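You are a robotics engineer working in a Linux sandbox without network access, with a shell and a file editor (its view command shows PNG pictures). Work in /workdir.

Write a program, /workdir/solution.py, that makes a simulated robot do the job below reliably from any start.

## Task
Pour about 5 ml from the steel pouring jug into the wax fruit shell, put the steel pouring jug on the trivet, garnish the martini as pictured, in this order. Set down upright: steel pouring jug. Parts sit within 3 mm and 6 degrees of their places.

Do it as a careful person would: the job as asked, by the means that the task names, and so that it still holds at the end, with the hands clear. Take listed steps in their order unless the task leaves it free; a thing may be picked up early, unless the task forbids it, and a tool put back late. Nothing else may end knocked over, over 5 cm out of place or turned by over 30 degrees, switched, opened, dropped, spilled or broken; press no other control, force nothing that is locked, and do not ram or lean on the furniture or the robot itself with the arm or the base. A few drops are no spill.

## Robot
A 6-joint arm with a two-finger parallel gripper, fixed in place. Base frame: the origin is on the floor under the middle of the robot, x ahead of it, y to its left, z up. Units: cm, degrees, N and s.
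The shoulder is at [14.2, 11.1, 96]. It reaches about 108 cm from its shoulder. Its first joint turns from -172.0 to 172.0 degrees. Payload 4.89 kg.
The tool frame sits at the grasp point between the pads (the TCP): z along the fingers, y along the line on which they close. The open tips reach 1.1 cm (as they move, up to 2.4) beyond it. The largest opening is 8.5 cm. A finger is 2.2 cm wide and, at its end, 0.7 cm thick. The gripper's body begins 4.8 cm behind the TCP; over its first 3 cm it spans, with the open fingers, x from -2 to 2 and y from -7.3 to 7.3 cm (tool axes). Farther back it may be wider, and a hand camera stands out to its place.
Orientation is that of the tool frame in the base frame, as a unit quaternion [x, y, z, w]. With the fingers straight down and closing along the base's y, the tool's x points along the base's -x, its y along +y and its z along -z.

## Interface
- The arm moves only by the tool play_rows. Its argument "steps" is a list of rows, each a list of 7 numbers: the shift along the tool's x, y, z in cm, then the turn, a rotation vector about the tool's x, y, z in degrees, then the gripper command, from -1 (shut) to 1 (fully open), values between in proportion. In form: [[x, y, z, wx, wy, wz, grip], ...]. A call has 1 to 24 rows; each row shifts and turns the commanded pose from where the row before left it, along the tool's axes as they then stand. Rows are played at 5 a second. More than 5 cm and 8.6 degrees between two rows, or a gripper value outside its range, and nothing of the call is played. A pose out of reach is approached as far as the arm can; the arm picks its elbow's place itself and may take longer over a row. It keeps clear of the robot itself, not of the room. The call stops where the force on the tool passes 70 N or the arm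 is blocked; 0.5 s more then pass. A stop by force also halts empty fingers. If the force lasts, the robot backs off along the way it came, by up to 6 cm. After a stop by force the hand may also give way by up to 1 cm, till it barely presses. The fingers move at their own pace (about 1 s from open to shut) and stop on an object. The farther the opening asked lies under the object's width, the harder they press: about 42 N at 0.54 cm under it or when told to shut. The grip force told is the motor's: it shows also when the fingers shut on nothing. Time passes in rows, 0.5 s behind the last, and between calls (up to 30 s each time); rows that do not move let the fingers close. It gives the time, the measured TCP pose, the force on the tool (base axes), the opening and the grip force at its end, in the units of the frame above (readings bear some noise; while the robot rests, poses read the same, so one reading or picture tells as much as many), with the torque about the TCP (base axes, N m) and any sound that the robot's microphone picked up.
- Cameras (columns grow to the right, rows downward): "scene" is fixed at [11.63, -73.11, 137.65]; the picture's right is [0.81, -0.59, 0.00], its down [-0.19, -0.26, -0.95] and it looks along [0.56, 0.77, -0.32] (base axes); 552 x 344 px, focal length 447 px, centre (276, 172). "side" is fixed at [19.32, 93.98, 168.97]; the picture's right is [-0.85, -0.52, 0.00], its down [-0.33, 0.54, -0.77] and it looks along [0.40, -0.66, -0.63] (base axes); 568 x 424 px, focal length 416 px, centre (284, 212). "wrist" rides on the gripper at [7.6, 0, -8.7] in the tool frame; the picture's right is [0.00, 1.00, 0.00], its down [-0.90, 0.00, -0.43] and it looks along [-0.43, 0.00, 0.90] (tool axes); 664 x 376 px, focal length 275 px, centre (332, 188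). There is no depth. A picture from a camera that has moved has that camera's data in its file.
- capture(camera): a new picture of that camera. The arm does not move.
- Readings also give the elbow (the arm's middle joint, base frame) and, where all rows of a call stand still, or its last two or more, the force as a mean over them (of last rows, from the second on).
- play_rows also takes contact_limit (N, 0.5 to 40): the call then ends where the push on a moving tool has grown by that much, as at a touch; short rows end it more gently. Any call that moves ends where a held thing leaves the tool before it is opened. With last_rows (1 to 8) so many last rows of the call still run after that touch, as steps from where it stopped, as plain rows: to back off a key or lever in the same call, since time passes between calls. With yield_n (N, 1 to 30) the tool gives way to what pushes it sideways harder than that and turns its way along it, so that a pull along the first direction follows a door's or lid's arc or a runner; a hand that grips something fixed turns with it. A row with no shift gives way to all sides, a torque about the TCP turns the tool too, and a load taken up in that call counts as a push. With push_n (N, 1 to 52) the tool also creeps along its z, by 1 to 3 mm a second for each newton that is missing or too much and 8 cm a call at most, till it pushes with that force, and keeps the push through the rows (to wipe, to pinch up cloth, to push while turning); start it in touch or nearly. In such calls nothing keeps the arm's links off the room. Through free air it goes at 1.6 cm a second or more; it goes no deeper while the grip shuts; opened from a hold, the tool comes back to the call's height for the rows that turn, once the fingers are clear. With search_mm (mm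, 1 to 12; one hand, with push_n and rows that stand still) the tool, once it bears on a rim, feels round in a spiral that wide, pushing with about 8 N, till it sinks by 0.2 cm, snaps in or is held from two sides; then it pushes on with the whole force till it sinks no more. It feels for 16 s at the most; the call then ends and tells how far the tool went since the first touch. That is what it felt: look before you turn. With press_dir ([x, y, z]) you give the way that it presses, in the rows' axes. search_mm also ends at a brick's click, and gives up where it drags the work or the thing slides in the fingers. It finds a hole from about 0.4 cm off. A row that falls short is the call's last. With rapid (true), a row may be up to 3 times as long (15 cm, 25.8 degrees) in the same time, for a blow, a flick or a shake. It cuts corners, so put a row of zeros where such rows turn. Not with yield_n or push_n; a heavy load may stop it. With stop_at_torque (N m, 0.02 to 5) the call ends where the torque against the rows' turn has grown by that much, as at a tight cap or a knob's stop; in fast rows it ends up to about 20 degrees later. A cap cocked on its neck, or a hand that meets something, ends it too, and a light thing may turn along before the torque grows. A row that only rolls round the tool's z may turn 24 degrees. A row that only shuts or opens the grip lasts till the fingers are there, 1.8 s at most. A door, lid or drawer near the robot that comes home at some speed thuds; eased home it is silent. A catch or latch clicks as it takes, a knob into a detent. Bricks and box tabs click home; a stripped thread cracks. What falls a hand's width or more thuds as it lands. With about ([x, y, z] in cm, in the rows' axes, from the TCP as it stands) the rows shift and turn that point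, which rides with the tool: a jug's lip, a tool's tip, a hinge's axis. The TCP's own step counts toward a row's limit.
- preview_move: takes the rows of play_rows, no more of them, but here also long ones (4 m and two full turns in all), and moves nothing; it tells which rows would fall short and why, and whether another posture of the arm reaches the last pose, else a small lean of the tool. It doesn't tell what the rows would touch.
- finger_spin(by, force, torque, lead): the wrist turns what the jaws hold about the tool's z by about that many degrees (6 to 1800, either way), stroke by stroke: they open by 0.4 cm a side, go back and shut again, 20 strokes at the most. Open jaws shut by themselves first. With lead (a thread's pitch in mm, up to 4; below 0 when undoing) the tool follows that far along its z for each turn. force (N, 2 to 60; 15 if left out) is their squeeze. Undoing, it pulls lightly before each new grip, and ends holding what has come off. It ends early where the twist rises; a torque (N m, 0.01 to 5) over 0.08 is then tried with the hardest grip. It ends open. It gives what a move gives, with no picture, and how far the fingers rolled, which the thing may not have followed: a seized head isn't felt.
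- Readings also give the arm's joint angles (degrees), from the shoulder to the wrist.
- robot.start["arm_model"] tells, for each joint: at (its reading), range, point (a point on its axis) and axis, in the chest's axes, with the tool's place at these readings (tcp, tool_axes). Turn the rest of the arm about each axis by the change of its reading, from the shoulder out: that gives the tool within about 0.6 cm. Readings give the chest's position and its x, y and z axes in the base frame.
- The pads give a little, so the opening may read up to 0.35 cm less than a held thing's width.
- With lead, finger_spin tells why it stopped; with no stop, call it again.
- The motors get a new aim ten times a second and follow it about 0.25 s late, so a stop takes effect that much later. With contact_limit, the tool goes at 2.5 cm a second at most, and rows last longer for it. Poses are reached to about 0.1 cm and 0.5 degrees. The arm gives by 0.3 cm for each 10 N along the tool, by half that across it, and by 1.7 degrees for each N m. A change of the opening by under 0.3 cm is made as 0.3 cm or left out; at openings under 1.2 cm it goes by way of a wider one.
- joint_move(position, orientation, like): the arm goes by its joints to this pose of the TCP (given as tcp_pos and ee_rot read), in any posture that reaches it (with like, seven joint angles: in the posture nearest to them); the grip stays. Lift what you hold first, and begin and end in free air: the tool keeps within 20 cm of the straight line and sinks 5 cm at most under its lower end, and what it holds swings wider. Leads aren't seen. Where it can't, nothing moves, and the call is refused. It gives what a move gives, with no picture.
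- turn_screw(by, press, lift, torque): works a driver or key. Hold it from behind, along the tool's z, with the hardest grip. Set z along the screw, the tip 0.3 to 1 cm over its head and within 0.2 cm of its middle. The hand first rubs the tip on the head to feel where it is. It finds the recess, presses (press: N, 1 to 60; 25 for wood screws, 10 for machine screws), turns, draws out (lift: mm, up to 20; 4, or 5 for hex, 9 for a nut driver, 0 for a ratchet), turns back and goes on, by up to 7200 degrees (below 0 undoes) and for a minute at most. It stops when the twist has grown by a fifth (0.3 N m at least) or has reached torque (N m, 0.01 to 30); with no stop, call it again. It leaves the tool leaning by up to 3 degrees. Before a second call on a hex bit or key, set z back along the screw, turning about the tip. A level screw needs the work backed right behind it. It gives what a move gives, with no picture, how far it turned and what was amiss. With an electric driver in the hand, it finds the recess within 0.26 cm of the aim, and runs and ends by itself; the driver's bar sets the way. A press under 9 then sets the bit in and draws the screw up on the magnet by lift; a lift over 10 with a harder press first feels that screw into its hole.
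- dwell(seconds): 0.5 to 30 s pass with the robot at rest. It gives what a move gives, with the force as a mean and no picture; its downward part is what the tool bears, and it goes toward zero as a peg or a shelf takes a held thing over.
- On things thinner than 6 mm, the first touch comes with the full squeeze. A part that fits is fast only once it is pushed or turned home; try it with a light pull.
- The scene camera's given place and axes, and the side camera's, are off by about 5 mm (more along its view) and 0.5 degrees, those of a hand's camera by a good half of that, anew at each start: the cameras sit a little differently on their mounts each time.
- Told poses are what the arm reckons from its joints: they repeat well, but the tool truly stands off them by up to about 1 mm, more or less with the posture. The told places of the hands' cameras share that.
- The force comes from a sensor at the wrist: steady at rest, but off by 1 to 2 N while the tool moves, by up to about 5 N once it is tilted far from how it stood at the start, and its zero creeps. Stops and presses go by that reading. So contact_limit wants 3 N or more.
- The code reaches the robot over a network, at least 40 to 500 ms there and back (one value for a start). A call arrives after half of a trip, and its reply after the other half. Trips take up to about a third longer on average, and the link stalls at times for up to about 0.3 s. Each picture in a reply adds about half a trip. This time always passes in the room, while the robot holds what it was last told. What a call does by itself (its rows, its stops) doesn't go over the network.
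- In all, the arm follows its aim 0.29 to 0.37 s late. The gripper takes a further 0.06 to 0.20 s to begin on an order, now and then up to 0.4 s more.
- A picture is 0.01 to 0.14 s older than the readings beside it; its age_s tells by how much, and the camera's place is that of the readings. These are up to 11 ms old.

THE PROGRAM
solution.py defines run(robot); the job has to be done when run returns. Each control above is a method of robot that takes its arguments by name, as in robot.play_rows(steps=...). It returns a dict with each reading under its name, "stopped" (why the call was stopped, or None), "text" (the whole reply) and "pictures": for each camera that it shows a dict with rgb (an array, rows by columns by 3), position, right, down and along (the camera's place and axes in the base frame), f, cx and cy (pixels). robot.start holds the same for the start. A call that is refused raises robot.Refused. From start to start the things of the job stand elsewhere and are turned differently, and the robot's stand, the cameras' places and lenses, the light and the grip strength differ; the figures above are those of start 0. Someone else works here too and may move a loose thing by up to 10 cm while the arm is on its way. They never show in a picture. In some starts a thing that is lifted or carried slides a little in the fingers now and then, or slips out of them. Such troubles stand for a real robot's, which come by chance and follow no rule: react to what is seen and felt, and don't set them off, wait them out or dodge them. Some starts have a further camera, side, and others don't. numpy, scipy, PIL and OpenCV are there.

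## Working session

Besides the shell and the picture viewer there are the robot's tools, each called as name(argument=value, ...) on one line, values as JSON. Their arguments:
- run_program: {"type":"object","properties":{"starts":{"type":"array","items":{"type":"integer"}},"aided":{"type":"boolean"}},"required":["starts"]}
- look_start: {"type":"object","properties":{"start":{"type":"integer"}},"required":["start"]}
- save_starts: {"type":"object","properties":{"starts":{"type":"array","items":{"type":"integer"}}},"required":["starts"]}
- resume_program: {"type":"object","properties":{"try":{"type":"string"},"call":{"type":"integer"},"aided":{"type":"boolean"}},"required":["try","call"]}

Start 0 reads:
time_s: 0.0
tcp_pos: [38.19, -7.04, 129.23]
ee_rot: [0.0, 1.0, 0.0, 0.0]
force: [0.0, 0.0, 0.0]
torque: [0.0, 0.0, 0.0]
opening: 8.51
gripper_force: 0.1
joint angles: [-36.3, -20.5, 0.0, 83.8, 63.3, 90.0, -36.3]
elbow: [-5.6, 9.4, 135.8]
chest position: [0.0, -0.0, 96.0]
chest axes: [[1.0, 0.0, 0.0], [0.0, 1.0, 0.0], [0.0, 0.0, 1.0]]
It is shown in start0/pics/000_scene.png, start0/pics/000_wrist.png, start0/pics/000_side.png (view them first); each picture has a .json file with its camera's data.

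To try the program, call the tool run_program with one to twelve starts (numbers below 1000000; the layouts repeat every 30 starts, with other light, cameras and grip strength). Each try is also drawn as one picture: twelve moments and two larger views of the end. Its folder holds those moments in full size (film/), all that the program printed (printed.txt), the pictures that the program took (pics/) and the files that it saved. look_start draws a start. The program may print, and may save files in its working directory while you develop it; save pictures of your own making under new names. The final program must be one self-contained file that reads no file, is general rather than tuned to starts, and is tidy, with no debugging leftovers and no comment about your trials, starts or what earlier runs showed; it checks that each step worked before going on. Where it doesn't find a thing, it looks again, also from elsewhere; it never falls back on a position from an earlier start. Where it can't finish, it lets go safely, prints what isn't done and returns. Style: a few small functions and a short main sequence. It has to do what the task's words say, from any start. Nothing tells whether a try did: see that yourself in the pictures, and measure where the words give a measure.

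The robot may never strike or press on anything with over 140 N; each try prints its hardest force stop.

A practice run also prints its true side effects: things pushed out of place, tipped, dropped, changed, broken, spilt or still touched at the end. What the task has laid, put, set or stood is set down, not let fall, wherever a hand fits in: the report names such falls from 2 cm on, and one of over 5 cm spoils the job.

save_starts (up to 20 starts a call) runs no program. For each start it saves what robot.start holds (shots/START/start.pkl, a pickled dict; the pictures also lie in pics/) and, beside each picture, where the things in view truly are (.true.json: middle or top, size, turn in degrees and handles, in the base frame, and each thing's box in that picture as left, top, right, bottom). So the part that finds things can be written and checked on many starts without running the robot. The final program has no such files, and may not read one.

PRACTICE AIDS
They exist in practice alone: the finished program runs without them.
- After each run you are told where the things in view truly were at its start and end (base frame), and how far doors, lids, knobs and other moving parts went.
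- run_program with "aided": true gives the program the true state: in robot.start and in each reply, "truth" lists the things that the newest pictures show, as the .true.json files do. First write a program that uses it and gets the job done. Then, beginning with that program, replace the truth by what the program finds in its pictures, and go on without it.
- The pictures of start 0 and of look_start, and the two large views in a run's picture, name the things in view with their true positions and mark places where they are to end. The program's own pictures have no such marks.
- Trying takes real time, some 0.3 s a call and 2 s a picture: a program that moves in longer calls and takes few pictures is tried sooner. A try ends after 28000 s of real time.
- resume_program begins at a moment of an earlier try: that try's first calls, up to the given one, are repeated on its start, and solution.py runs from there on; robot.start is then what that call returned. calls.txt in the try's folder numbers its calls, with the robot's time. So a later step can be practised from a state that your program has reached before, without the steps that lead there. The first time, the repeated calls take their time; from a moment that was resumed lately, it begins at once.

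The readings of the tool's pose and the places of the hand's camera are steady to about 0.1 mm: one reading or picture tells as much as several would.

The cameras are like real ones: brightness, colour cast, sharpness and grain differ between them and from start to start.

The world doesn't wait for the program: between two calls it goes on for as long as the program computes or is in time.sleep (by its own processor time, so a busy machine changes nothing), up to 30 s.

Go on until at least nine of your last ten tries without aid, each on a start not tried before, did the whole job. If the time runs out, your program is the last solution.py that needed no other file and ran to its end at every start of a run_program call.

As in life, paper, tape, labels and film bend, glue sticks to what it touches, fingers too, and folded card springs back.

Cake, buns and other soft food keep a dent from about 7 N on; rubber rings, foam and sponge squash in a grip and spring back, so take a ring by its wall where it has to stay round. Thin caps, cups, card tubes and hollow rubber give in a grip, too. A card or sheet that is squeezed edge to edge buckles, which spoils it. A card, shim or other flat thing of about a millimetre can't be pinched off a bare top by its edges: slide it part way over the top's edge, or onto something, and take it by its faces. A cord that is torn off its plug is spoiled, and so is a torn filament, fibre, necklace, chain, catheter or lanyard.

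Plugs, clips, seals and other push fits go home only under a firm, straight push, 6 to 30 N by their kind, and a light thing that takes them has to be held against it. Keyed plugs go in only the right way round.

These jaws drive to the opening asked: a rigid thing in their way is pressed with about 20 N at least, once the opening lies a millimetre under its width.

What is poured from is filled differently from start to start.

```bash
cd /workdir; ls -laR . | head -50; cat start0/pics/*.json; nproc; free -g; python3 -V; pip list 2>/dev/null
```

```text
.:
total 16
drwxr-xr-x  4 agent agent 4096 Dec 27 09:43 .
drwxr-xr-x 22 root  root  4096 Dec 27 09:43 ..
drwxr-xr-x  2 agent agent 4096 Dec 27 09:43 pics
drwxr-xr-x  3 agent agent 4096 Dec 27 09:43 start0

./pics:
total 8
drwxr-xr-x 2 agent agent 4096 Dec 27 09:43 .
drwxr-xr-x 4 agent agent 4096 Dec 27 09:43 ..

./start0:
total 12
drwxr-xr-x 3 agent agent 4096 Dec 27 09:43 .
drwxr-xr-x 4 agent agent 4096 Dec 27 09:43 ..
drwxr-xr-x 2 agent agent 4096 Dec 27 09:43 pics

./start0/pics:
total 1068
drwxr-xr-x 2 agent agent   4096 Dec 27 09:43 .
drwxr-xr-x 3 agent agent   4096 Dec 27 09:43 ..
-rw-r--r-- 1 agent agent    197 Jan  1  1970 000_scene.json
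-rw-r--r-- 1 agent agent 312413 Jan  1  1970 000_scene.png
-rw-r--r-- 1 agent agent    197 Jan  1  1970 000_side.json
-rw-r--r-- 1 agent agent 398640 Jan  1  1970 000_side.png
-rw-r--r-- 1 agent agent    193 Jan  1  1970 000_wrist.json
-rw-r--r-- 1 agent agent 354969 Jan  1  1970 000_wrist.png
{"position": [11.63, -73.11, 137.65], "right": [0.8088, -0.5881, 0.0], "down": [-0.1903, -0.2617, -0.9462], "along": [0.5565, 0.7653, -0.3235], "f": 447.2, "cx": 276.0, "cy": 172.0, "age_s": 0.054}{"position": [19.32, 93.98, 168.97], "right": [-0.8522, -0.5232, 0.0], "down": [-0.3315, 0.5401, -0.7736], "along": [0.4047, -0.6593, -0.6337], "f": 416.1, "cx": 284.0, "cy": 212.0, "age_s": 0.077}{"position": [30.55, -6.98, 137.87], "right": [0.0009, 1.0, 0.0015], "down": [0.9032, -0.0015, 0.4293], "along": [0.4293, 0.0009, -0.9032], "f": 275.0, "cx": 332.0, "cy": 188.0, "age_s": 0.022}2
               total        used        free      shared  buff/cache   available
Mem:               3           0           3           0           0           3
Swap:              0           0           0
Python 3.13.15
```

View /workdir/start0/pics/000_scene.png

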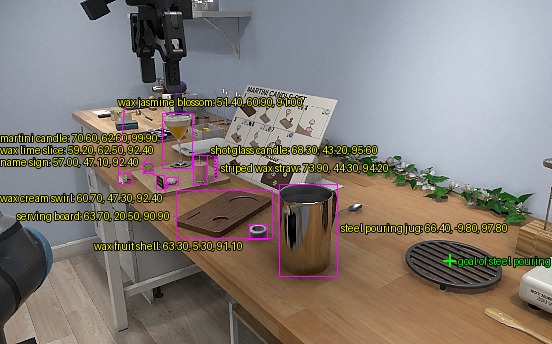

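View /workdir/start0/pics/000_wrist.png

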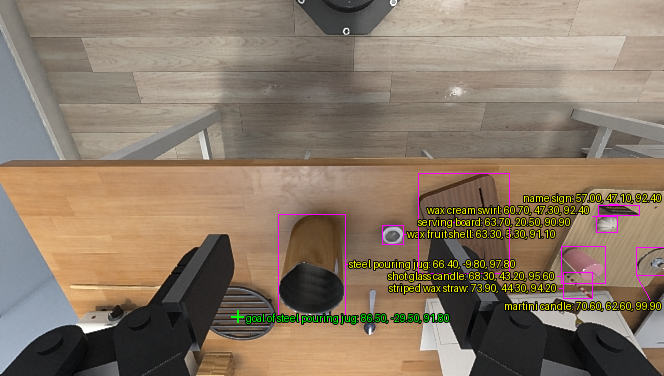

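View /workdir/start0/pics/000_side.png

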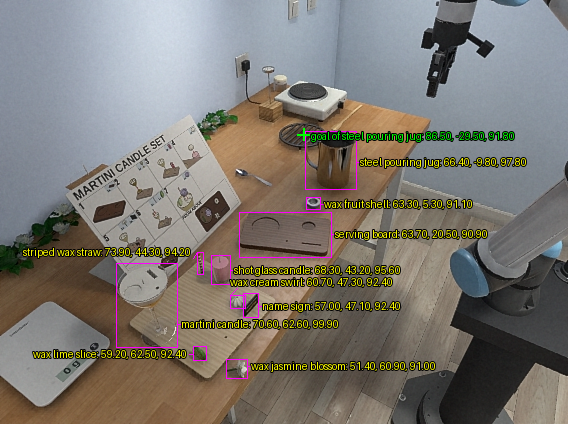

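save_starts(starts=[0,1,2,3,4,5,6,7,8,9,10,11,12,13,14,15,16,17,18,19])

```text
shots/0: start.pkl, pics/000_scene.true.json, pics/000_wrist.true.json, pics/000_side.true.json
shots/1: start.pkl, pics/000_scene.true.json, pics/000_wrist.true.json, pics/000_side.true.json
shots/2: start.pkl, pics/000_scene.true.json, pics/000_wrist.true.json, pics/000_side.true.json
shots/3: start.pkl, pics/000_scene.true.json, pics/000_wrist.true.json, pics/000_side.true.json
shots/4: start.pkl, pics/000_scene.true.json, pics/000_wrist.true.json, pics/000_side.true.json
shots/5: start.pkl, pics/000_scene.true.json, pics/000_wrist.true.json, pics/000_side.true.json
shots/6: start.pkl, pics/000_scene.true.json, pics/000_wrist.true.json, pics/000_side.true.json
shots/7: start.pkl, pics/000_scene.true.json, pics/000_wrist.true.json, pics/000_side.true.json
shots/8: start.pkl, pics/000_scene.true.json, pics/000_wrist.true.json, pics/000_side.true.json
shots/9: start.pkl, pics/000_scene.true.json, pics/000_wrist.true.json, pics/000_side.true.json
shots/10: start.pkl, pics/000_scene.true.json, pics/000_wrist.true.json, pics/000_side.true.json
shots/11: start.pkl, pics/000_scene.true.json, pics/000_wrist.true.json, pics/000_side.true.json
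shots/12: start.pkl, pics/000_scene.true.json, pics/000_wrist.true.json, pics/000_side.true.json
shots/13: start.pkl, pics/000_scene.true.json, pics/000_wrist.true.json, pics/000_side.true.json
shots/14: start.pkl, pics/000_scene.true.json, pics/000_wrist.true.json, pics/000_side.true.json
shots/15: start.pkl, pics/000_scene.true.json, pics/000_wrist.true.json, pics/000_side.true.json
shots/16: start.pkl, pics/000_scene.true.json, pics/000_wrist.true.json, pics/000_side.true.json
shots/17: start.pkl, pics/000_scene.true.json, pics/000_wrist.true.json, pics/000_side.true.json
shots/18: start.pkl, pics/000_scene.true.json, pics/000_wrist.true.json, pics/000_side.true.json
shots/19: start.pkl, pics/000_scene.true.json, pics/000_wrist.true.json, pics/000_side.true.json
```

```bash
cd /workdir; python3 -c "
import numpy, scipy, cv2, PIL
print(numpy.__version__, scipy.__version__, cv2.__version__, PIL.__version__)
"; python3 -c "import torch" ; python3 -c "import sklearn"; python3 -c "import matplotlib"; which gcc g++ cc; ls shots; ls shots/0 shots/0/pics
```

```text
2.3.5 1.16.1 4.12.0 12.3.0
0
1
10
11
12
13
14
15
16
17
18
19
2
3
4
5
6
7
8
9
shots/0:
pics
start.pkl

shots/0/pics:
000_scene.json
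000_scene.png
000_scene.true.json
000_side.json
000_side.png
000_side.true.json
000_wrist.json
000_wrist.png
000_wrist.true.jsonTraceback (most recent call last):
  File "<string>", line 1, in <module>
    import torch
ModuleNotFoundError: No module named 'torch'
Traceback (most recent call last):
  File "<string>", line 1, in <module>
    import sklearn
ModuleNotFoundError: No module named 'sklearn'
Traceback (most recent call last):
  File "<string>", line 1, in <module>
    import matplotlib
ModuleNotFoundError: No module named 'matplotlib'
which: no gcc in (/usr/local/sbin:/usr/local/bin:/usr/sbin:/usr/bin:/sbin:/bin)
which: no g++ in (/usr/local/sbin:/usr/local/bin:/usr/sbin:/usr/bin:/sbin:/bin)
which: no cc in (/usr/local/sbin:/usr/local/bin:/usr/sbin:/usr/bin:/sbin:/bin)
```

save_starts(starts=[20,21,22,23,24,25,26,27,28,29])

```text
shots/20: start.pkl, pics/000_scene.true.json, pics/000_wrist.true.json, pics/000_side.true.json
shots/21: start.pkl, pics/000_scene.true.json, pics/000_wrist.true.json, pics/000_side.true.json
shots/22: start.pkl, pics/000_scene.true.json, pics/000_wrist.true.json, pics/000_side.true.json
shots/23: start.pkl, pics/000_scene.true.json, pics/000_wrist.true.json, pics/000_side.true.json
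shots/24: start.pkl, pics/000_scene.true.json, pics/000_wrist.true.json, pics/000_side.true.json
shots/25: start.pkl, pics/000_scene.true.json, pics/000_wrist.true.json, pics/000_side.true.json
shots/26: start.pkl, pics/000_scene.true.json, pics/000_wrist.true.json, pics/000_side.true.json
shots/27: start.pkl, pics/000_scene.true.json, pics/000_wrist.true.json, pics/000_side.true.json
shots/28: start.pkl, pics/000_scene.true.json, pics/000_wrist.true.json, pics/000_side.true.json
shots/29: start.pkl, pics/000_scene.true.json, pics/000_wrist.true.json, pics/000_side.true.json
```

```bash
cd /workdir; cat shots/0/pics/000_side.true.json; echo; cat shots/0/pics/000_wrist.true.json; echo; python3 -c "
import pickle
s=pickle.load(open('shots/0/start.pkl','rb'))
for k,v in s.items():
    if k!='pictures': print(k,':',v)
print({k:{a:(b if a!='rgb' else b.shape) for a,b in v.items()} for k,v in s['pictures'].items()})
"
```

```text
{"time_s": 0.0, "things": [{"name": "steel pouring jug", "centre": [66.4, -9.8, 97.8], "size": [14.8, 10.4, 15.5], "yaw": -167.0, "tilt": 0, "foot_top_z": [90.0, 105.5], "handles": [[73.5, -8.2, 100.0]], "box": [305, 131, 356, 189]}, {"name": "wax fruit shell", "centre": [63.3, 5.3, 91.1], "size": [4.3, 4.3, 2.1], "yaw": -75.0, "tilt": 0, "foot_top_z": [90.0, 92.1], "box": [306, 197, 320, 209]}, {"name": "trivet", "top": [86.5, -29.5, 91.8], "size": [12.2, 12.2], "yaw": -90.0}, {"name": "serving board", "centre": [63.7, 20.5, 90.9], "size": [24.0, 14.0, 1.8], "yaw": -157.0, "tilt": 0, "foot_top_z": [90.0, 91.8], "box": [239, 212, 331, 257]}, {"name": "martini candle", "centre": [70.6, 62.6, 99.9], "size": [9.7, 9.6, 17.1], "yaw": 78.0, "tilt": 0, "foot_top_z": [91.4, 108.5], "box": [116, 263, 177, 347]}, {"name": "shot glass candle", "centre": [68.3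, 43.2, 95.6], "size": [4.3, 4.3, 8.4], "yaw": -48.0, "tilt": 0, "foot_top_z": [91.4, 99.8], "box": [211, 255, 230, 284]}, {"name": "wax cream swirl", "centre": [60.7, 47.3, 92.4], "size": [3.2, 3.2, 2.0], "yaw": -26.0, "tilt": 0, "foot_top_z": [91.4, 93.4], "box": [230, 295, 245, 308]}, {"name": "name sign", "centre": [57.0, 47.1, 92.4], "size": [5.0, 0.3, 4.0], "yaw": -93.0, "tilt": 0, "foot_top_z": [90.4, 94.4], "box": [243, 293, 258, 317]}, {"name": "wax jasmine blossom", "centre": [51.4, 60.9, 91.0], "size": [3.6, 3.6, 4.0], "yaw": -121.0, "tilt": 65, "foot_top_z": [88.1, 93.8], "box": [226, 359, 247, 378]}, {"name": "wax lime slice", "centre": [59.2, 62.5, 92.4], "size": [0.6, 3.4, 3.4], "yaw": -93.0, "tilt": 0, "foot_top_z": [90.7, 94.1], "box": [193, 346, 206, 360]}, {"name": "striped wax straw", "centre": [73.9, 44.3, 94.2], "size": [0.6, 0.6, 8.0], "yaw": -93.0, "tilt": 0, "foot_top_z": [90.2, 98.2], "box": [197, 252, 203, 274]}]}
{"time_s": 0.0, "things": [{"name": "steel pouring jug", "centre": [66.4, -9.8, 97.8], "size": [14.8, 10.4, 15.5], "yaw": -167.0, "tilt": 0, "foot_top_z": [90.0, 105.5], "handles": [[73.5, -8.2, 100.0]], "box": [278, 214, 345, 319]}, {"name": "wax fruit shell", "centre": [63.3, 5.3, 91.1], "size": [4.3, 4.3, 2.1], "yaw": -75.0, "tilt": 0, "foot_top_z": [90.0, 92.1], "box": [382, 225, 403, 244]}, {"name": "trivet", "top": [86.5, -29.5, 91.8], "size": [12.2, 12.2], "yaw": -90.0}, {"name": "serving board", "centre": [63.7, 20.5, 90.9], "size": [24.0, 14.0, 1.8], "yaw": -157.0, "tilt": 0, "foot_top_z": [90.0, 91.8], "box": [418, 173, 509, 273]}, {"name": "martini candle", "centre": [70.6, 62.6, 99.9], "size": [9.7, 9.6, 17.1], "yaw": 78.0, "tilt": 0, "foot_top_z": [91.4, 108.5], "box": [636, 247, 664, 275]}, {"name": "shot glass candle",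 "centre": [68.3, 43.2, 95.6], "size": [4.3, 4.3, 8.4], "yaw": -48.0, "tilt": 0, "foot_top_z": [91.4, 99.8], "box": [561, 246, 605, 283]}, {"name": "wax cream swirl", "centre": [60.7, 47.3, 92.4], "size": [3.2, 3.2, 2.0], "yaw": -26.0, "tilt": 0, "foot_top_z": [91.4, 93.4], "box": [596, 216, 617, 232]}, {"name": "name sign", "centre": [57.0, 47.1, 92.4], "size": [5.0, 0.3, 4.0], "yaw": -93.0, "tilt": 0, "foot_top_z": [90.4, 94.4], "box": [598, 205, 639, 215]}, {"name": "wax jasmine blossom", "centre": [51.4, 60.9, 91.0], "size": [3.6, 3.6, 4.0], "yaw": -121.0, "tilt": 65, "foot_top_z": [88.1, 93.8]}, {"name": "wax lime slice", "centre": [59.2, 62.5, 92.4], "size": [0.6, 3.4, 3.4], "yaw": -93.0, "tilt": 0, "foot_top_z": [90.7, 94.1]}, {"name": "striped wax straw", "centre": [73.9, 44.3, 94.2], "size": [0.6, 0.6, 8.0], "yaw": -93.0, "tilt": 0, "foot_top_z": [90.2, 98.2], "box": [563, 272, 592, 298]}]}
stopped : None
text : time_s: 0.0
tcp_pos: [38.19, -7.04, 129.23]
ee_rot: [0.0, 1.0, 0.0, 0.0]
force: [0.0, 0.0, 0.0]
torque: [0.0, 0.0, 0.0]
opening: 8.51
gripper_force: 0.1
joint angles: [-36.3, -20.5, 0.0, 83.8, 63.3, 90.0, -36.3]
elbow: [-5.6, 9.4, 135.8]
chest position: [0.0, -0.0, 96.0]
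chest axes: [[1.0, 0.0, 0.0], [0.0, 1.0, 0.0], [0.0, 0.0, 1.0]]
time_s : 0.0
tcp_pos : [38.19, -7.04, 129.23]
ee_rot : [0.0, 1.0, 0.0, 0.0]
force : [0.0, 0.0, 0.0]
torque : [0.0, 0.0, 0.0]
opening : 8.51
gripper_force : 0.1
joint angles : [-36.3, -20.5, 0.0, 83.8, 63.3, 90.0, -36.3]
elbow : [-5.6, 9.4, 135.8]
chest position : [0.0, -0.0, 96.0]
chest axes : [[1.0, 0.0, 0.0], [0.0, 1.0, 0.0], [0.0, 0.0, 1.0]]
arm_model : {'at': [-36.34, -20.55, 0.0, 83.82, 63.26, 90.0, -36.34], 'range': [[-170.0, 170.0], [-95.0, 112.0], [0.0, 0.0], [2.0, 164.0], [-66.0, 273.0], [-170.0, 170.0], [-175.0, 175.0]], 'point': [[6.0, 0.0, 0.0], [14.18, 11.12, 0.0], [14.18, 11.12, 0.0], [-5.6, 9.4, 39.8], [22.6, -11.34, 57.43], [30.13, -1.11, 57.43], [38.18, -7.04, 47.42]], 'axis': [[0.0, 0.0, 1.0], [0.5926, 0.8055, 0.0], [0.0, 0.0, 0.0], [0.5926, 0.8055, 0.0], [-0.5926, -0.8055, 0.0], [-0.8055, 0.5926, 0.0002], [-0.0002, 0.0002, -1.0]], 'slides': [False, False, False, False, False, False, False], 'tcp': [38.18, -7.04, 33.22], 'tool_axes': [[-1.0, 0.0001, 0.0002], [0.0001, 1.0, 0.0002], [-0.0002, 0.0002, -1.0]]}
{'scene': {'position': array([ 11.63, -73.11, 137.65]), 'right': array([ 0.8088, -0.5881,  0.    ]), 'down': array([-0.1903, -0.2617, -0.9462]), 'along': array([ 0.5565,  0.7653, -0.3235]), 'f': 447.2, 'cx': 276.0, 'cy': 172.0, 'age_s': 0.054, 'rgb': (344, 552, 3)}, 'wrist': {'position': array([ 30.55,  -6.98, 137.87]), 'right': array([9.0e-04, 1.0e+00, 1.5e-03]), 'down': array([ 0.9032, -0.0015,  0.4293]), 'along': array([ 4.293e-01,  9.000e-04, -9.032e-01]), 'f': 275.0, 'cx': 332.0, 'cy': 188.0, 'age_s': 0.022, 'rgb': (376, 664, 3)}, 'side': {'position': array([ 19.32,  93.98, 168.97]), 'right': array([-0.8522, -0.5232,  0.    ]), 'down': array([-0.3315,  0.5401, -0.7736]), 'along': array([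 0.4047, -0.6593, -0.6337]), 'f': 416.1, 'cx': 284.0, 'cy': 212.0, 'age_s': 0.077, 'rgb': (424, 568, 3)}}
```

```bash
cd /workdir; mkdir -p dev; cat > dev/mont.py <<'E'
import sys, cv2, numpy as np
def montage(ims, cols, out, scale=1):
    h=max(i.shape[0] for i in ims); w=max(i.shape[1] for i in ims)
    rows=(len(ims)+cols-1)//cols
    M=np.zeros((rows*h,cols*w,3),np.uint8)
    for k,i in enumerate(ims):
        M[k//cols*h:k//cols*h+i.shape[0],k%cols*w:k%cols*w+i.shape[1]]=i
    if scale!=1: M=cv2.resize(M,None,fx=scale,fy=scale,interpolation=cv2.INTER_CUBIC)
    cv2.imwrite(out,M)
if __name__=='__main__':
    out=sys.argv[1]; cols=int(sys.argv[2]); sc=float(sys.argv[3])
    montage([cv2.imread(f) for f in sys.argv[4:]],cols,out,sc)
E
python3 dev/mont.py dev/m.png 3 1 shots/{1,2,3,4,5,6,7,8,9}/pics/000_side.png
python3 dev/mont.py dev/m2.png 1 3 shots/0/pics/000_side.png
python3 - <<'E'
import json,pickle,glob
for s in range(30):
    T={}
    for f in glob.glob(f'shots/{s}/pics/*.true.json'):
        for t in json.load(open(f))['things']: T[t['name']]=t
    st=pickle.load(open(f'shots/{s}/start.pkl','rb'))
    print(s,st['tcp_pos'],list(st['pictures']),st['chest position'], [round(p['f']) for p in st['pictures'].values()])
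    print('   ',' | '.join(f"{n.split()[-1]} {t.get('centre',t.get('top'))} {t['yaw']:.0f}"+(f" t{t['tilt']}" if t.get('tilt') else '') for n,t in T.items()))
E
```

```text
0 [38.19, -7.04, 129.23] ['scene', 'wrist', 'side'] [0.0, -0.0, 96.0] [447, 275, 416]
    jug [66.4, -9.8, 97.8] -167 | shell [63.3, 5.3, 91.1] -75 | trivet [86.5, -29.5, 91.8] -90 | board [63.7, 20.5, 90.9] -157 | candle [70.6, 62.6, 99.9] 78 | candle [68.3, 43.2, 95.6] -48 | swirl [60.7, 47.3, 92.4] -26 | sign [57.0, 47.1, 92.4] -93 | blossom [51.4, 60.9, 91.0] -121 t65 | slice [59.2, 62.5, 92.4] -93 | straw [73.9, 44.3, 94.2] -93
1 [53.91, 2.32, 123.04] ['scene', 'wrist', 'side'] [0.0, -0.02, 95.99] [411, 275, 582]
    jug [54.0, -4.1, 97.8] 115 | shell [55.5, 13.3, 91.1] -104 | trivet [76.5, -19.5, 90.9] -90 | board [54.1, 35.6, 90.9] 171 | candle [62.7, 70.0, 99.9] -4 | candle [51.5, 50.9, 95.6] -137 | swirl [52.9, 59.4, 92.4] -110 | sign [46.6, 56.3, 92.4] -96 | blossom [47.5, 65.2, 92.3] -96 | slice [49.7, 71.6, 92.4] -96 | straw [63.4, 52.6, 94.2] -96 | teaspoon [77.1, 12.5, 90.7] -1
2 [42.19, 33.7, 120.47] ['scene', 'wrist', 'side'] [-0.01, 0.02, 96.0] [473, 275, 542]
    jug [63.6, -21.1, 97.8] 32 | shell [62.8, 0.3, 91.1] -73 | trivet [86.5, -34.5, 91.8] -90 | board [63.4, 18.1, 90.9] -97 | candle [72.1, 50.3, 99.9] 79 | candle [62.8, 50.6, 95.6] 86 | swirl [73.1, 41.6, 92.4] 83 | sign [56.7, 41.3, 92.4] -93 | blossom [57.2, 50.3, 92.3] -93 | slice [59.1, 56.7, 92.4] -93 | straw [73.5, 38.3, 94.2] -93 | board [65.6, 47.3, 90.7] -93
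3 [22.51, 43.86, 119.96] ['scene', 'wrist', 'side'] [0.0, 0.01, 96.01] [438, 275, 582]
    jug [73.8, -4.6, 97.8] 103 | shell [65.4, 10.6, 91.1] -107 | trivet [86.5, -24.5, 91.8] -90 | board [68.0, 29.0, 90.9] -105 | candle [69.1, 70.0, 99.9] -88 | candle [68.8, 48.6, 95.6] -70 | swirl [73.6, 60.9, 92.4] 11 | sign [57.7, 52.4, 92.4] -90 | blossom [54.0, 55.9, 91.5] -140 t43 | slice [59.2, 67.9, 92.4] -90 | straw [74.6, 50.4, 94.2] -90
4 [32.84, 20.7, 124.46] ['scene', 'wrist', 'side'] [0.01, 0.01, 96.03] [473, 275, 369]
    jug [43.7, -19.9, 97.8] 19 | shell [47.8, -2.0, 91.1] -84 | trivet [66.5, -34.5, 91.8] -90 | board [44.9, 17.3, 90.9] 22 | candle [53.2, 72.4, 94.2] -3 t86 | candle [41.1, 30.2, 92.0] -4 t86 | swirl [47.7, 38.1, 92.4] -3 | sign [37.3, 42.6, 92.4] -92 | blossom [40.2, 61.6, 91.5] -126 t43 | slice [39.4, 58.0, 92.4] -92 | straw [54.3, 40.0, 94.2] -92
5 [17.39, 44.13, 125.17] ['scene', 'wrist', 'side'] [0.0, 0.0, 96.01] [473, 275, 348]
    jug [51.6, 1.4, 97.8] -45 | shell [49.6, 14.8, 91.1] -90 | trivet [71.5, -19.5, 91.8] -90 | board [52.9, 35.0, 90.9] -103 | candle [62.2, 75.2, 99.9] -81 | candle [47.9, 52.5, 95.6] 171 | swirl [48.5, 65.9, 92.4] 101 | sign [42.5, 57.5, 92.4] -90 | blossom [38.7, 68.9, 92.0] 41 | slice [44.0, 73.0, 92.4] -90 | straw [59.5, 55.5, 94.2] -90
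6 [35.87, 26.39, 121.05] ['scene', 'wrist', 'side'] [0.0, -0.0, 96.0] [385, 275, 495]
    jug [65.5, -14.0, 97.8] 92 | shell [61.8, -1.5, 91.1] -74 | trivet [81.5, -34.5, 91.8] -90 | board [59.2, 16.3, 90.9] 147 | candle [67.5, 59.8, 99.9] -116 | candle [57.2, 39.2, 95.6] -159 | swirl [47.2, 60.1, 91.7] 179 t30 | sign [52.3, 43.0, 92.4] -90 | blossom [52.3, 52.0, 92.3] -90 | slice [53.8, 58.5, 92.4] -90 | straw [69.3, 41.0, 94.2] -90
7 [29.41, 37.22, 122.39] ['scene', 'wrist', 'side'] [-0.01, -0.0, 96.01] [473, 275, 456]
    jug [68.3, -9.8, 97.8] -6 | shell [66.8, 6.9, 91.1] -93 | trivet [86.5, -29.5, 91.8] -90 | board [64.6, 30.0, 90.9] 166 | candle [72.6, 76.3, 94.2] 21 t86 | candle [73.5, 52.9, 95.6] 73 | swirl [52.5, 64.3, 91.7] 151 t31 | sign [57.5, 47.5, 92.4] -90 | blossom [51.9, 50.5, 91.0] -80 t65 | slice [59.0, 63.0, 92.4] -90 | straw [74.5, 45.5, 94.2] -90
8 [52.16, -8.61, 120.48] ['scene', 'wrist', 'side'] [0.01, 0.0, 96.01] [473, 275, 582]
    jug [49.0, 1.0, 97.8] -28 | shell [44.4, 16.8, 91.1] -76 | trivet [66.5, -19.5, 90.9] -90 | board [48.0, 34.6, 90.9] -72 | candle [56.0, 76.5, 99.9] -176 | candle [54.7, 47.5, 92.1] 177 t86 | swirl [45.5, 72.9, 92.4] 95 | sign [37.4, 59.7, 92.4] -92 | blossom [37.8, 68.6, 92.3] -92 | slice [39.5, 75.1, 92.4] -92 | straw [54.3, 56.9, 94.2] -92 | teaspoon [67.1, 12.5, 90.7] -1 | thermometer [86.2, -27.3, 100.7] -90 t2
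9 [33.18, 33.91, 125.04] ['scene', 'wrist', 'side'] [0.01, 0.0, 96.0] [425, 275, 582]
    jug [57.5, -19.8, 97.8] 31 | shell [52.9, -6.1, 91.1] -114 | trivet [76.5, -39.5, 91.8] -90 | board [50.8, 15.7, 90.9] -80 | candle [62.1, 67.4, 94.2] -9 t86 | candle [62.9, 41.7, 95.6] 105 | swirl [51.7, 43.3, 92.4] -8 | sign [46.7, 39.4, 92.4] -93 | blossom [43.7, 52.1, 91.5] -114 t43 | slice [49.0, 54.8, 92.4] -93 | straw [63.6, 36.6, 94.2] -93 | board [55.5, 45.5, 90.7] -93
10 [28.92, 37.62, 123.15] ['scene', 'wrist', 'side'] [0.02, -0.01, 96.0] [432, 275, 380]
    jug [46.3, -2.8, 97.8] 79 | shell [47.5, 10.0, 91.1] -103 | trivet [71.5, -24.5, 91.8] -90 | board [45.7, 27.9, 90.9] -91 | candle [53.0, 67.6, 99.9] 163 | candle [46.7, 54.6, 95.6] 6 | swirl [58.1, 55.1, 92.4] -55 | sign [41.2, 51.3, 92.4] -86 | blossom [61.0, 44.3, 91.0] -161 t65 | slice [41.6, 66.9, 92.4] -86 | straw [58.3, 50.5, 94.2] -86 | board [49.2, 58.4, 90.7] -86
11 [38.58, -4.25, 130.0] ['scene', 'wrist', 'side'] [0.0, -0.0, 96.0] [473, 275, 379]
    jug [64.1, -9.1, 97.8] 63 | shell [62.4, 6.4, 91.1] -80 | trivet [81.5, -29.5, 91.8] -90 | board [59.0, 25.3, 90.9] 24 | candle [63.0, 63.7, 99.9] 87 | candle [63.5, 49.7, 95.6] 165 | swirl [54.3, 42.3, 91.8] -26 t39 | sign [51.6, 49.0, 92.4] -92 | blossom [52.0, 58.0, 92.3] -92 | slice [53.7, 64.4, 92.4] -92 | straw [68.5, 46.3, 94.2] -92
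12 [46.14, -10.8, 127.79] ['scene', 'wrist', 'side'] [0.01, -0.0, 96.0] [473, 275, 576]
    jug [58.1, -5.8, 97.8] 67 | shell [52.6, 16.1, 91.1] -72 | trivet [76.5, -19.5, 91.8] -90 | board [54.7, 37.2, 90.9] -2 | candle [60.9, 71.9, 99.9] 11 | candle [65.4, 59.9, 95.6] 102 | swirl [48.4, 50.7, 91.7] -19 t34 | sign [47.5, 57.5, 92.4] -90 | blossom [43.8, 63.9, 91.5] -91 t43 | slice [49.0, 73.0, 92.4] -90 | straw [64.5, 55.5, 94.2] -90
13 [38.28, 6.56, 129.94] ['scene', 'wrist', 'side'] [-0.0, -0.0, 96.0] [466, 275, 487]
    jug [51.3, -1.8, 97.8] -33 | shell [58.0, 12.8, 91.1] -99 | trivet [76.5, -19.5, 91.8] -90 | board [53.4, 33.8, 90.9] -59 | candle [61.9, 66.8, 99.9] -60 | candle [56.0, 55.5, 95.6] -90 | swirl [53.2, 77.3, 91.7] 114 t35 | sign [47.5, 57.5, 92.4] -90 | blossom [47.5, 66.5, 92.3] -90 | slice [49.0, 73.0, 92.4] -90 | straw [64.5, 55.5, 94.2] -90
14 [44.81, -15.69, 125.56] ['scene', 'wrist', 'side'] [0.02, -0.0, 96.01] [459, 275, 582]
    jug [62.1, -17.2, 97.8] 61 | shell [61.9, -2.6, 91.1] -104 | trivet [81.5, -34.5, 91.8] -90 | board [60.2, 19.1, 90.9] -66 | candle [71.7, 60.1, 99.9] -1 | candle [64.6, 41.1, 95.6] -14 | swirl [59.5, 47.8, 92.4] -90 | sign [52.8, 42.4, 92.4] -90 | blossom [62.3, 62.9, 91.0] 18 t65 | slice [54.2, 57.9, 92.4] -90 | straw [69.8, 40.6, 94.2] -90
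15 [42.76, -20.56, 126.52] ['scene', 'wrist', 'side'] [-0.0, 0.01, 96.0] [473, 275, 377]
    jug [54.5, -14.6, 97.8] 73 | shell [54.7, -1.7, 91.1] -90 | trivet [71.5, -34.5, 91.8] -90 | board [51.8, 18.2, 90.9] 108 | candle [57.2, 52.9, 99.9] -136 | candle [53.0, 41.2, 95.6] 84 | swirl [59.4, 35.7, 91.8] 27 t39 | sign [42.4, 42.4, 92.4] -90 | blossom [37.1, 41.6, 91.0] 147 t65 | slice [44.0, 57.9, 92.4] -90 | straw [59.4, 40.3, 94.2] -90
16 [47.88, -6.85, 126.36] ['scene', 'wrist', 'side'] [0.0, 0.01, 95.99] [424, 275, 569]
    jug [56.3, -15.4, 97.8] 90 | shell [63.6, 3.3, 91.1] -86 | trivet [81.5, -34.5, 91.8] -90 | board [64.7, 20.3, 90.9] -99 | candle [62.6, 59.5, 99.9] 118 | candle [56.3, 43.6, 95.6] 119 | swirl [48.0, 49.2, 92.4] -21 | sign [49.5, 42.5, 92.4] -91 | blossom [52.2, 36.8, 91.5] -66 t43 | slice [51.3, 58.0, 92.4] -91 | straw [66.4, 40.2, 94.2] -91
17 [45.71, 12.62, 125.21] ['scene', 'wrist', 'side'] [-0.01, 0.01, 96.0] [468, 275, 396]
    jug [53.0, -4.7, 97.8] -15 | shell [47.6, 13.2, 91.1] -79 | trivet [71.5, -24.5, 91.8] -90 | board [48.9, 32.9, 90.9] -10 | candle [45.6, 80.1, 94.2] -126 t86 | candle [48.5, 49.6, 95.6] -112 | swirl [37.1, 48.1, 91.8] 38 t41 | sign [41.8, 51.6, 92.4] -93 | blossom [42.3, 60.6, 92.3] -93 | slice [44.1, 67.0, 92.4] -93 | straw [58.7, 48.7, 94.2] -93 | teaspoon [72.1, 7.5, 90.7] -1
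18 [48.16, -4.71, 121.05] ['scene', 'wrist', 'side'] [0.0, -0.01, 96.0] [473, 275, 440]
    jug [67.3, -6.1, 97.8] 13 | shell [64.2, 10.0, 91.1] -76 | trivet [81.5, -24.5, 91.8] -90 | board [58.6, 28.5, 90.9] 75 | candle [64.1, 69.7, 99.9] -111 | candle [57.3, 54.6, 95.6] -118 | swirl [67.8, 54.6, 92.4] 82 | sign [52.5, 52.5, 92.4] -90 | blossom [48.8, 65.7, 91.5] -44 t43 | slice [54.0, 68.0, 92.4] -90 | straw [69.5, 50.5, 94.2] -90
19 [37.88, 21.06, 122.76] ['scene', 'wrist', 'side'] [0.01, -0.01, 96.0] [389, 275, 582]
    jug [58.2, -7.5, 97.8] -166 | shell [55.1, 7.9, 91.1] -71 | trivet [76.5, -29.5, 91.8] -90 | board [52.5, 25.3, 90.9] 173 | candle [61.0, 55.3, 99.9] -81 | candle [54.2, 44.3, 95.6] 45 | swirl [50.6, 59.9, 92.4] 176 | sign [45.3, 48.4, 92.4] -93 | blossom [45.7, 57.4, 92.3] -93 | slice [47.6, 63.8, 92.4] -93 | straw [62.2, 45.6, 94.2] -93
20 [49.53, -26.05, 121.23] ['scene', 'wrist', 'side'] [-0.02, -0.0, 95.99] [473, 275, 370]
    jug [57.3, -8.6, 97.8] 73 | shell [64.4, 5.3, 91.1] -96 | trivet [81.5, -29.5, 90.9] -90 | board [58.7, 24.1, 90.9] -23 | candle [53.6, 72.1, 94.2] 173 t86 | candle [67.1, 47.4, 95.6] -153 | swirl [60.4, 47.5, 92.4] 19 | sign [52.3, 42.8, 92.4] -82 | blossom [51.1, 51.8, 92.3] -82 | slice [51.7, 58.4, 92.4] -82
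21 [42.13, 21.8, 124.9] ['scene', 'wrist', 'side'] [0.0, -0.02, 96.0] [451, 275, 421]
    jug [62.3, -13.6, 97.8] 112 | shell [62.2, -0.2, 91.1] -84 | trivet [86.5, -34.5, 91.8] -90 | board [65.5, 19.2, 90.9] 78 | candle [71.5, 54.5, 99.9] -90 | candle [76.4, 44.6, 95.6] 2 | swirl [69.9, 46.1, 92.4] 1 | sign [57.5, 42.5, 92.4] -90 | blossom [63.2, 36.7, 92.0] 97 | slice [59.0, 58.0, 92.4] -90 | straw [74.5, 40.5, 94.2] -90
22 [31.97, 22.04, 124.38] ['scene', 'wrist', 'side'] [-0.01, 0.01, 96.01] [400, 275, 552]
    jug [65.1, -4.1, 97.8] 155 | shell [58.8, 10.0, 91.1] -104 | trivet [81.5, -24.5, 91.8] -90 | board [58.9, 27.9, 90.9] -139 | candle [64.0, 63.3, 99.9] -175 | candle [59.7, 50.6, 95.6] 125 | swirl [54.3, 59.2, 92.4] 132 | sign [52.7, 49.6, 92.4] -92 | blossom [46.3, 58.8, 91.0] -79 t65 | slice [54.7, 65.0, 92.4] -92 | straw [69.6, 47.0, 94.2] -92
23 [38.85, -0.67, 130.16] ['scene', 'wrist', 'side'] [0.02, -0.02, 96.01] [473, 275, 372]
    jug [46.3, -5.2, 97.8] 142 | shell [48.7, 10.2, 91.1] -132 | trivet [71.5, -24.5, 91.8] -90 | board [47.5, 35.4, 90.9] 168 | candle [54.4, 70.3, 99.9] -13 | candle [48.4, 50.8, 95.6] -116 | swirl [38.3, 65.0, 91.8] 166 t43 | sign [42.9, 53.4, 92.4] -90 | blossom [37.2, 58.9, 91.0] -106 t65 | slice [44.3, 68.9, 92.4] -90 | straw [59.9, 51.5, 94.2] -90
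24 [47.33, 3.23, 124.14] ['scene', 'wrist', 'side'] [-0.01, -0.01, 96.0] [440, 275, 487]
    jug [52.4, -21.6, 97.8] -9 | shell [52.4, -8.6, 91.1] -108 | trivet [71.5, -39.5, 91.8] -90 | board [47.9, 15.4, 90.9] 112 | candle [55.4, 44.9, 99.9] 81 | candle [46.8, 35.4, 95.6] 99 | swirl [44.5, 57.4, 91.7] 116 t32 | sign [42.5, 37.5, 92.4] -90 | blossom [37.1, 41.1, 91.0] -88 t65 | slice [44.0, 53.0, 92.4] -90 | straw [59.5, 35.5, 94.2] -90 | leaflet [74.6, 21.8, 103.3] -91 | teaspoon [72.1, -7.5, 90.7] -1
25 [40.25, 21.17, 119.51] ['scene', 'wrist', 'side'] [0.01, 0.02, 96.01] [470, 275, 343]
    jug [58.4, -4.1, 97.8] -54 | shell [57.1, 9.3, 91.1] -81 | trivet [76.5, -24.5, 91.8] -90 | board [53.3, 28.4, 90.9] -75 | candle [59.4, 69.3, 99.9] 78 | candle [65.3, 42.5, 92.1] -165 t86 | swirl [64.3, 54.2, 92.4] 67 | sign [47.5, 52.5, 92.4] -90 | blossom [43.9, 66.3, 91.5] -119 t43 | slice [49.0, 68.0, 92.4] -90 | straw [64.5, 50.5, 94.2] -90
26 [46.06, -4.28, 129.78] ['scene', 'wrist', 'side'] [-0.0, 0.0, 95.99] [398, 275, 531]
    jug [57.5, -8.7, 97.8] -12 | shell [54.7, 5.5, 91.1] -95 | trivet [76.5, -29.5, 91.8] -90 | board [55.0, 22.8, 90.9] -75 | candle [60.5, 63.6, 99.9] 73 | candle [65.2, 35.7, 92.0] -179 t86 | swirl [50.5, 40.6, 91.7] -119 t33 | sign [47.5, 47.5, 92.4] -90 | blossom [41.7, 63.8, 91.0] 70 t65 | slice [49.0, 63.0, 92.4] -90 | straw [64.5, 45.5, 94.2] -90
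27 [26.54, 28.34, 129.52] ['scene', 'wrist', 'side'] [0.0, -0.01, 95.99] [473, 275, 548]
    jug [69.5, -8.5, 97.8] -161 | shell [64.4, 4.2, 91.1] -79 | trivet [81.5, -29.5, 91.8] -90 | board [64.7, 21.8, 90.9] 98 | candle [67.1, 77.0, 94.2] 178 t86 | candle [52.3, 57.3, 95.6] 88 | swirl [66.1, 52.5, 92.4] 45 | sign [52.5, 47.5, 92.4] -90 | blossom [46.9, 47.2, 91.0] 23 t65 | slice [54.0, 63.0, 92.4] -90 | straw [69.5, 45.5, 94.2] -90
28 [40.6, -24.39, 127.19] ['scene', 'wrist', 'side'] [-0.0, 0.01, 96.01] [473, 275, 510]
    jug [62.8, -11.7, 97.8] 12 | shell [61.7, 2.6, 91.1] -73 | trivet [81.5, -34.5, 91.8] -90 | board [58.0, 22.5, 90.9] -89 | candle [63.6, 52.2, 99.9] 132 | candle [63.2, 40.5, 95.6] -138 | swirl [48.5, 38.3, 92.4] -167 | sign [51.6, 42.4, 92.4] -86 | blossom [47.1, 61.8, 91.0] -144 t65 | slice [52.0, 58.0, 92.4] -86 | straw [68.7, 41.6, 94.2] -86
29 [38.55, 36.75, 123.38] ['scene', 'wrist', 'side'] [0.01, -0.02, 96.0] [473, 275, 582]
    jug [54.6, -1.5, 97.8] 24 | shell [57.2, 15.9, 91.1] -114 | trivet [76.5, -19.5, 91.8] -90 | board [56.4, 33.6, 90.9] 80 | candle [59.5, 68.9, 99.9] -15 | candle [55.1, 58.5, 95.6] 27 | swirl [42.3, 61.1, 91.6] 33 t28 | sign [47.5, 57.5, 92.4] -90 | blossom [42.0, 70.7, 91.0] 37 t65 | slice [49.0, 73.0, 92.4] -90 | straw [64.5, 55.5, 94.2] -90
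```

View /workdir/dev/m.png

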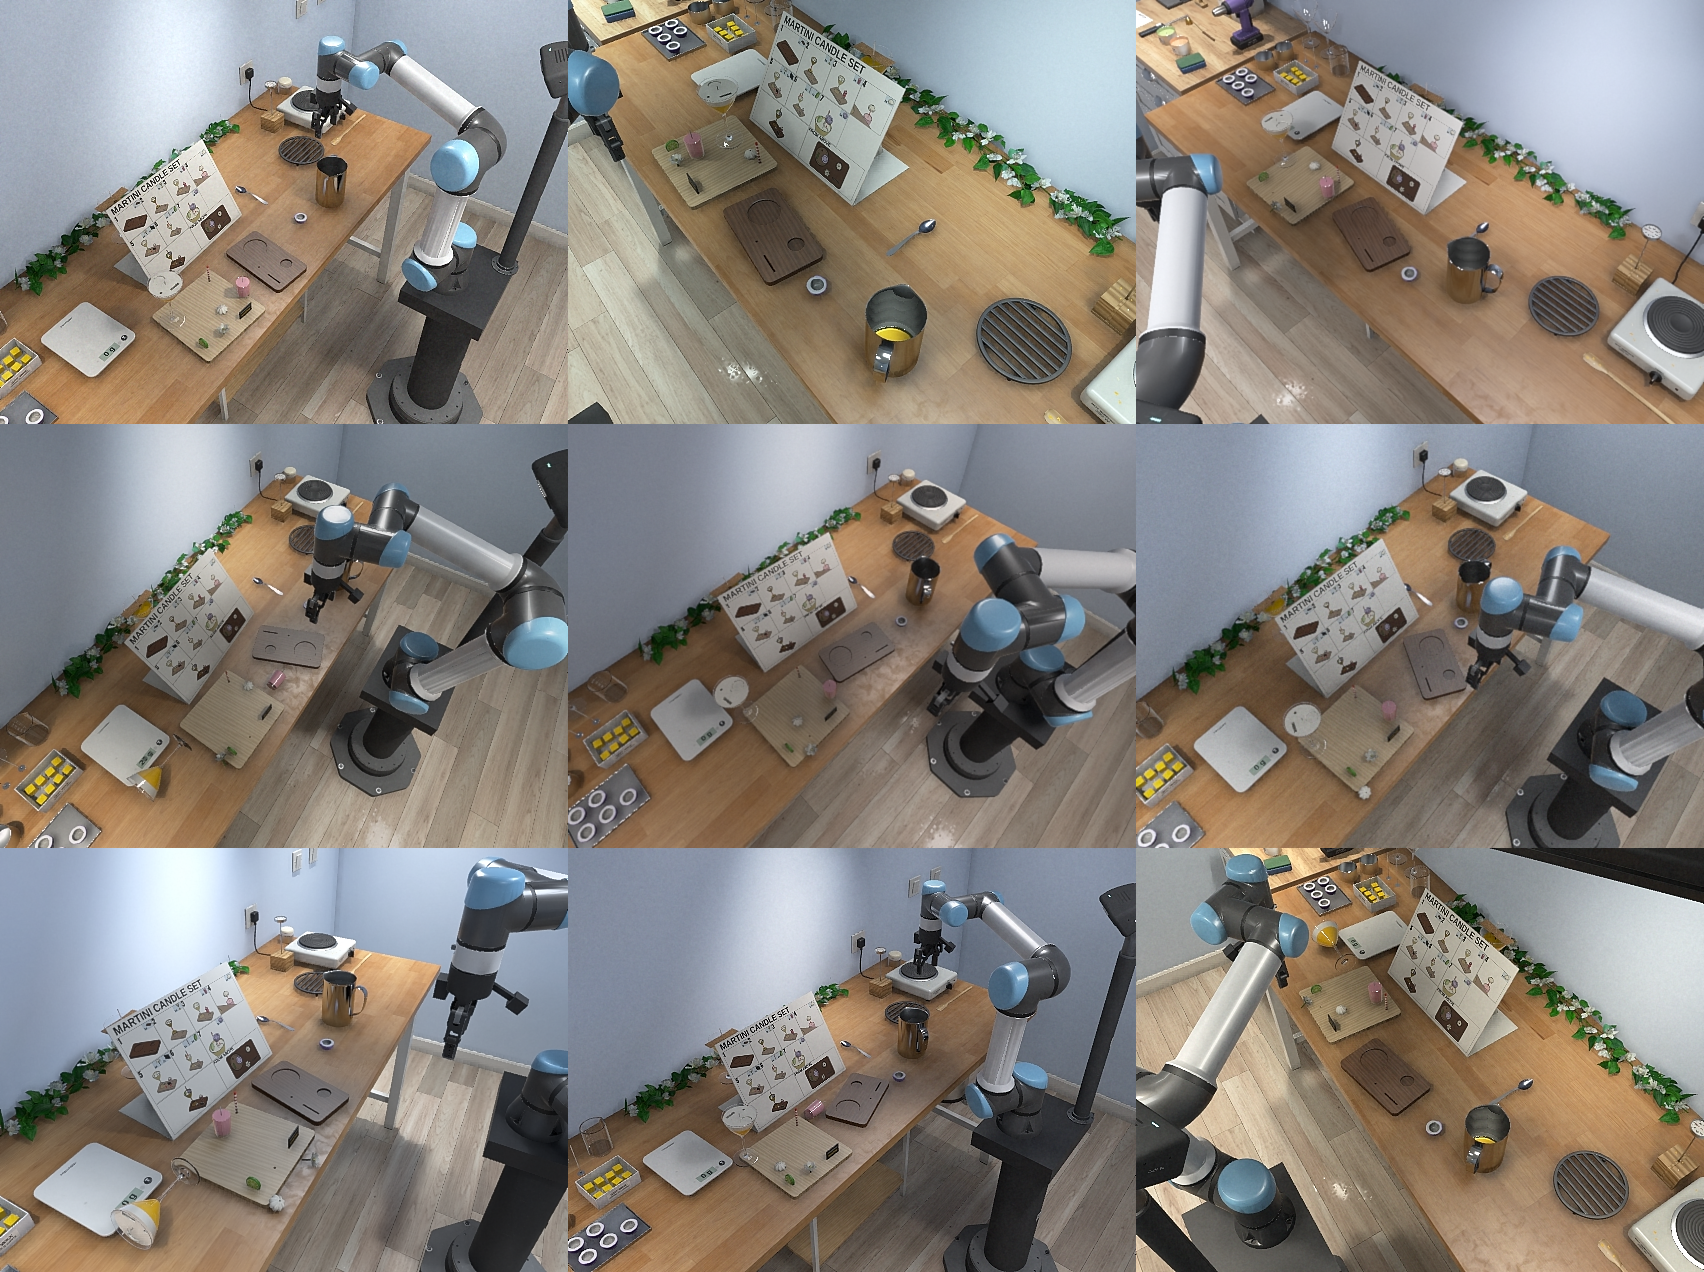

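View /workdir/dev/m2.png

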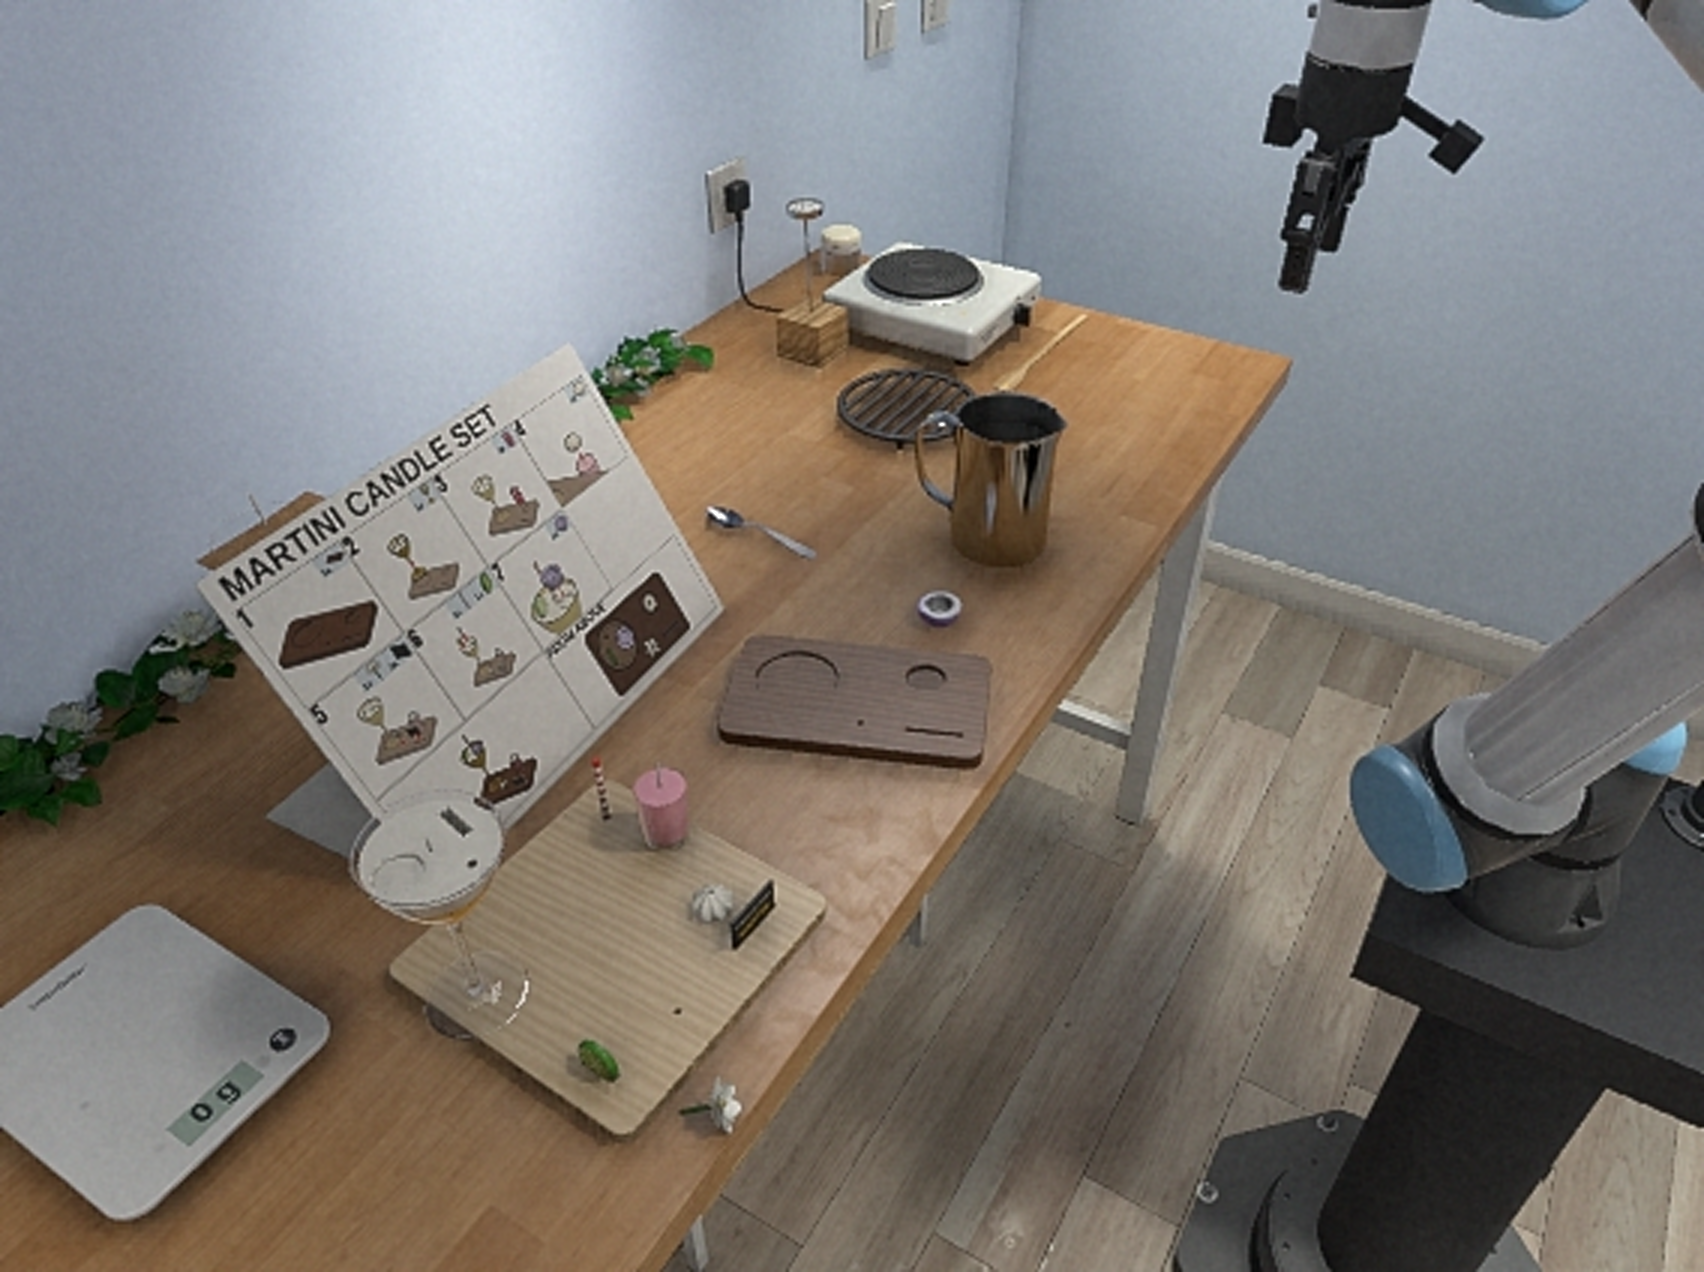

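look_start(start=2)

```text
time_s: 0.0
tcp_pos: [42.19, 33.7, 120.47]
ee_rot: [0.0, 1.0, 0.0, 0.0]
force: [0.0, 0.0, 0.0]
torque: [0.0, 0.0, 0.0]
opening: 8.52
gripper_force: 0.0
joint angles: [27.2, -1.5, 0.0, 82.4, 80.9, 90.0, 27.3]
elbow: [4.68, 0.1, 138.49]
chest position: [-0.01, 0.02, 96.0]
chest axes: [[1.0, -0.0002, 0.0], [0.0002, 1.0, 0.0], [0.0, 0.0, 1.0]]
pictures: runs/003_start2/pics/000_scene.png, runs/003_start2/pics/000_wrist.png, runs/003_start2/pics/000_side.png
```

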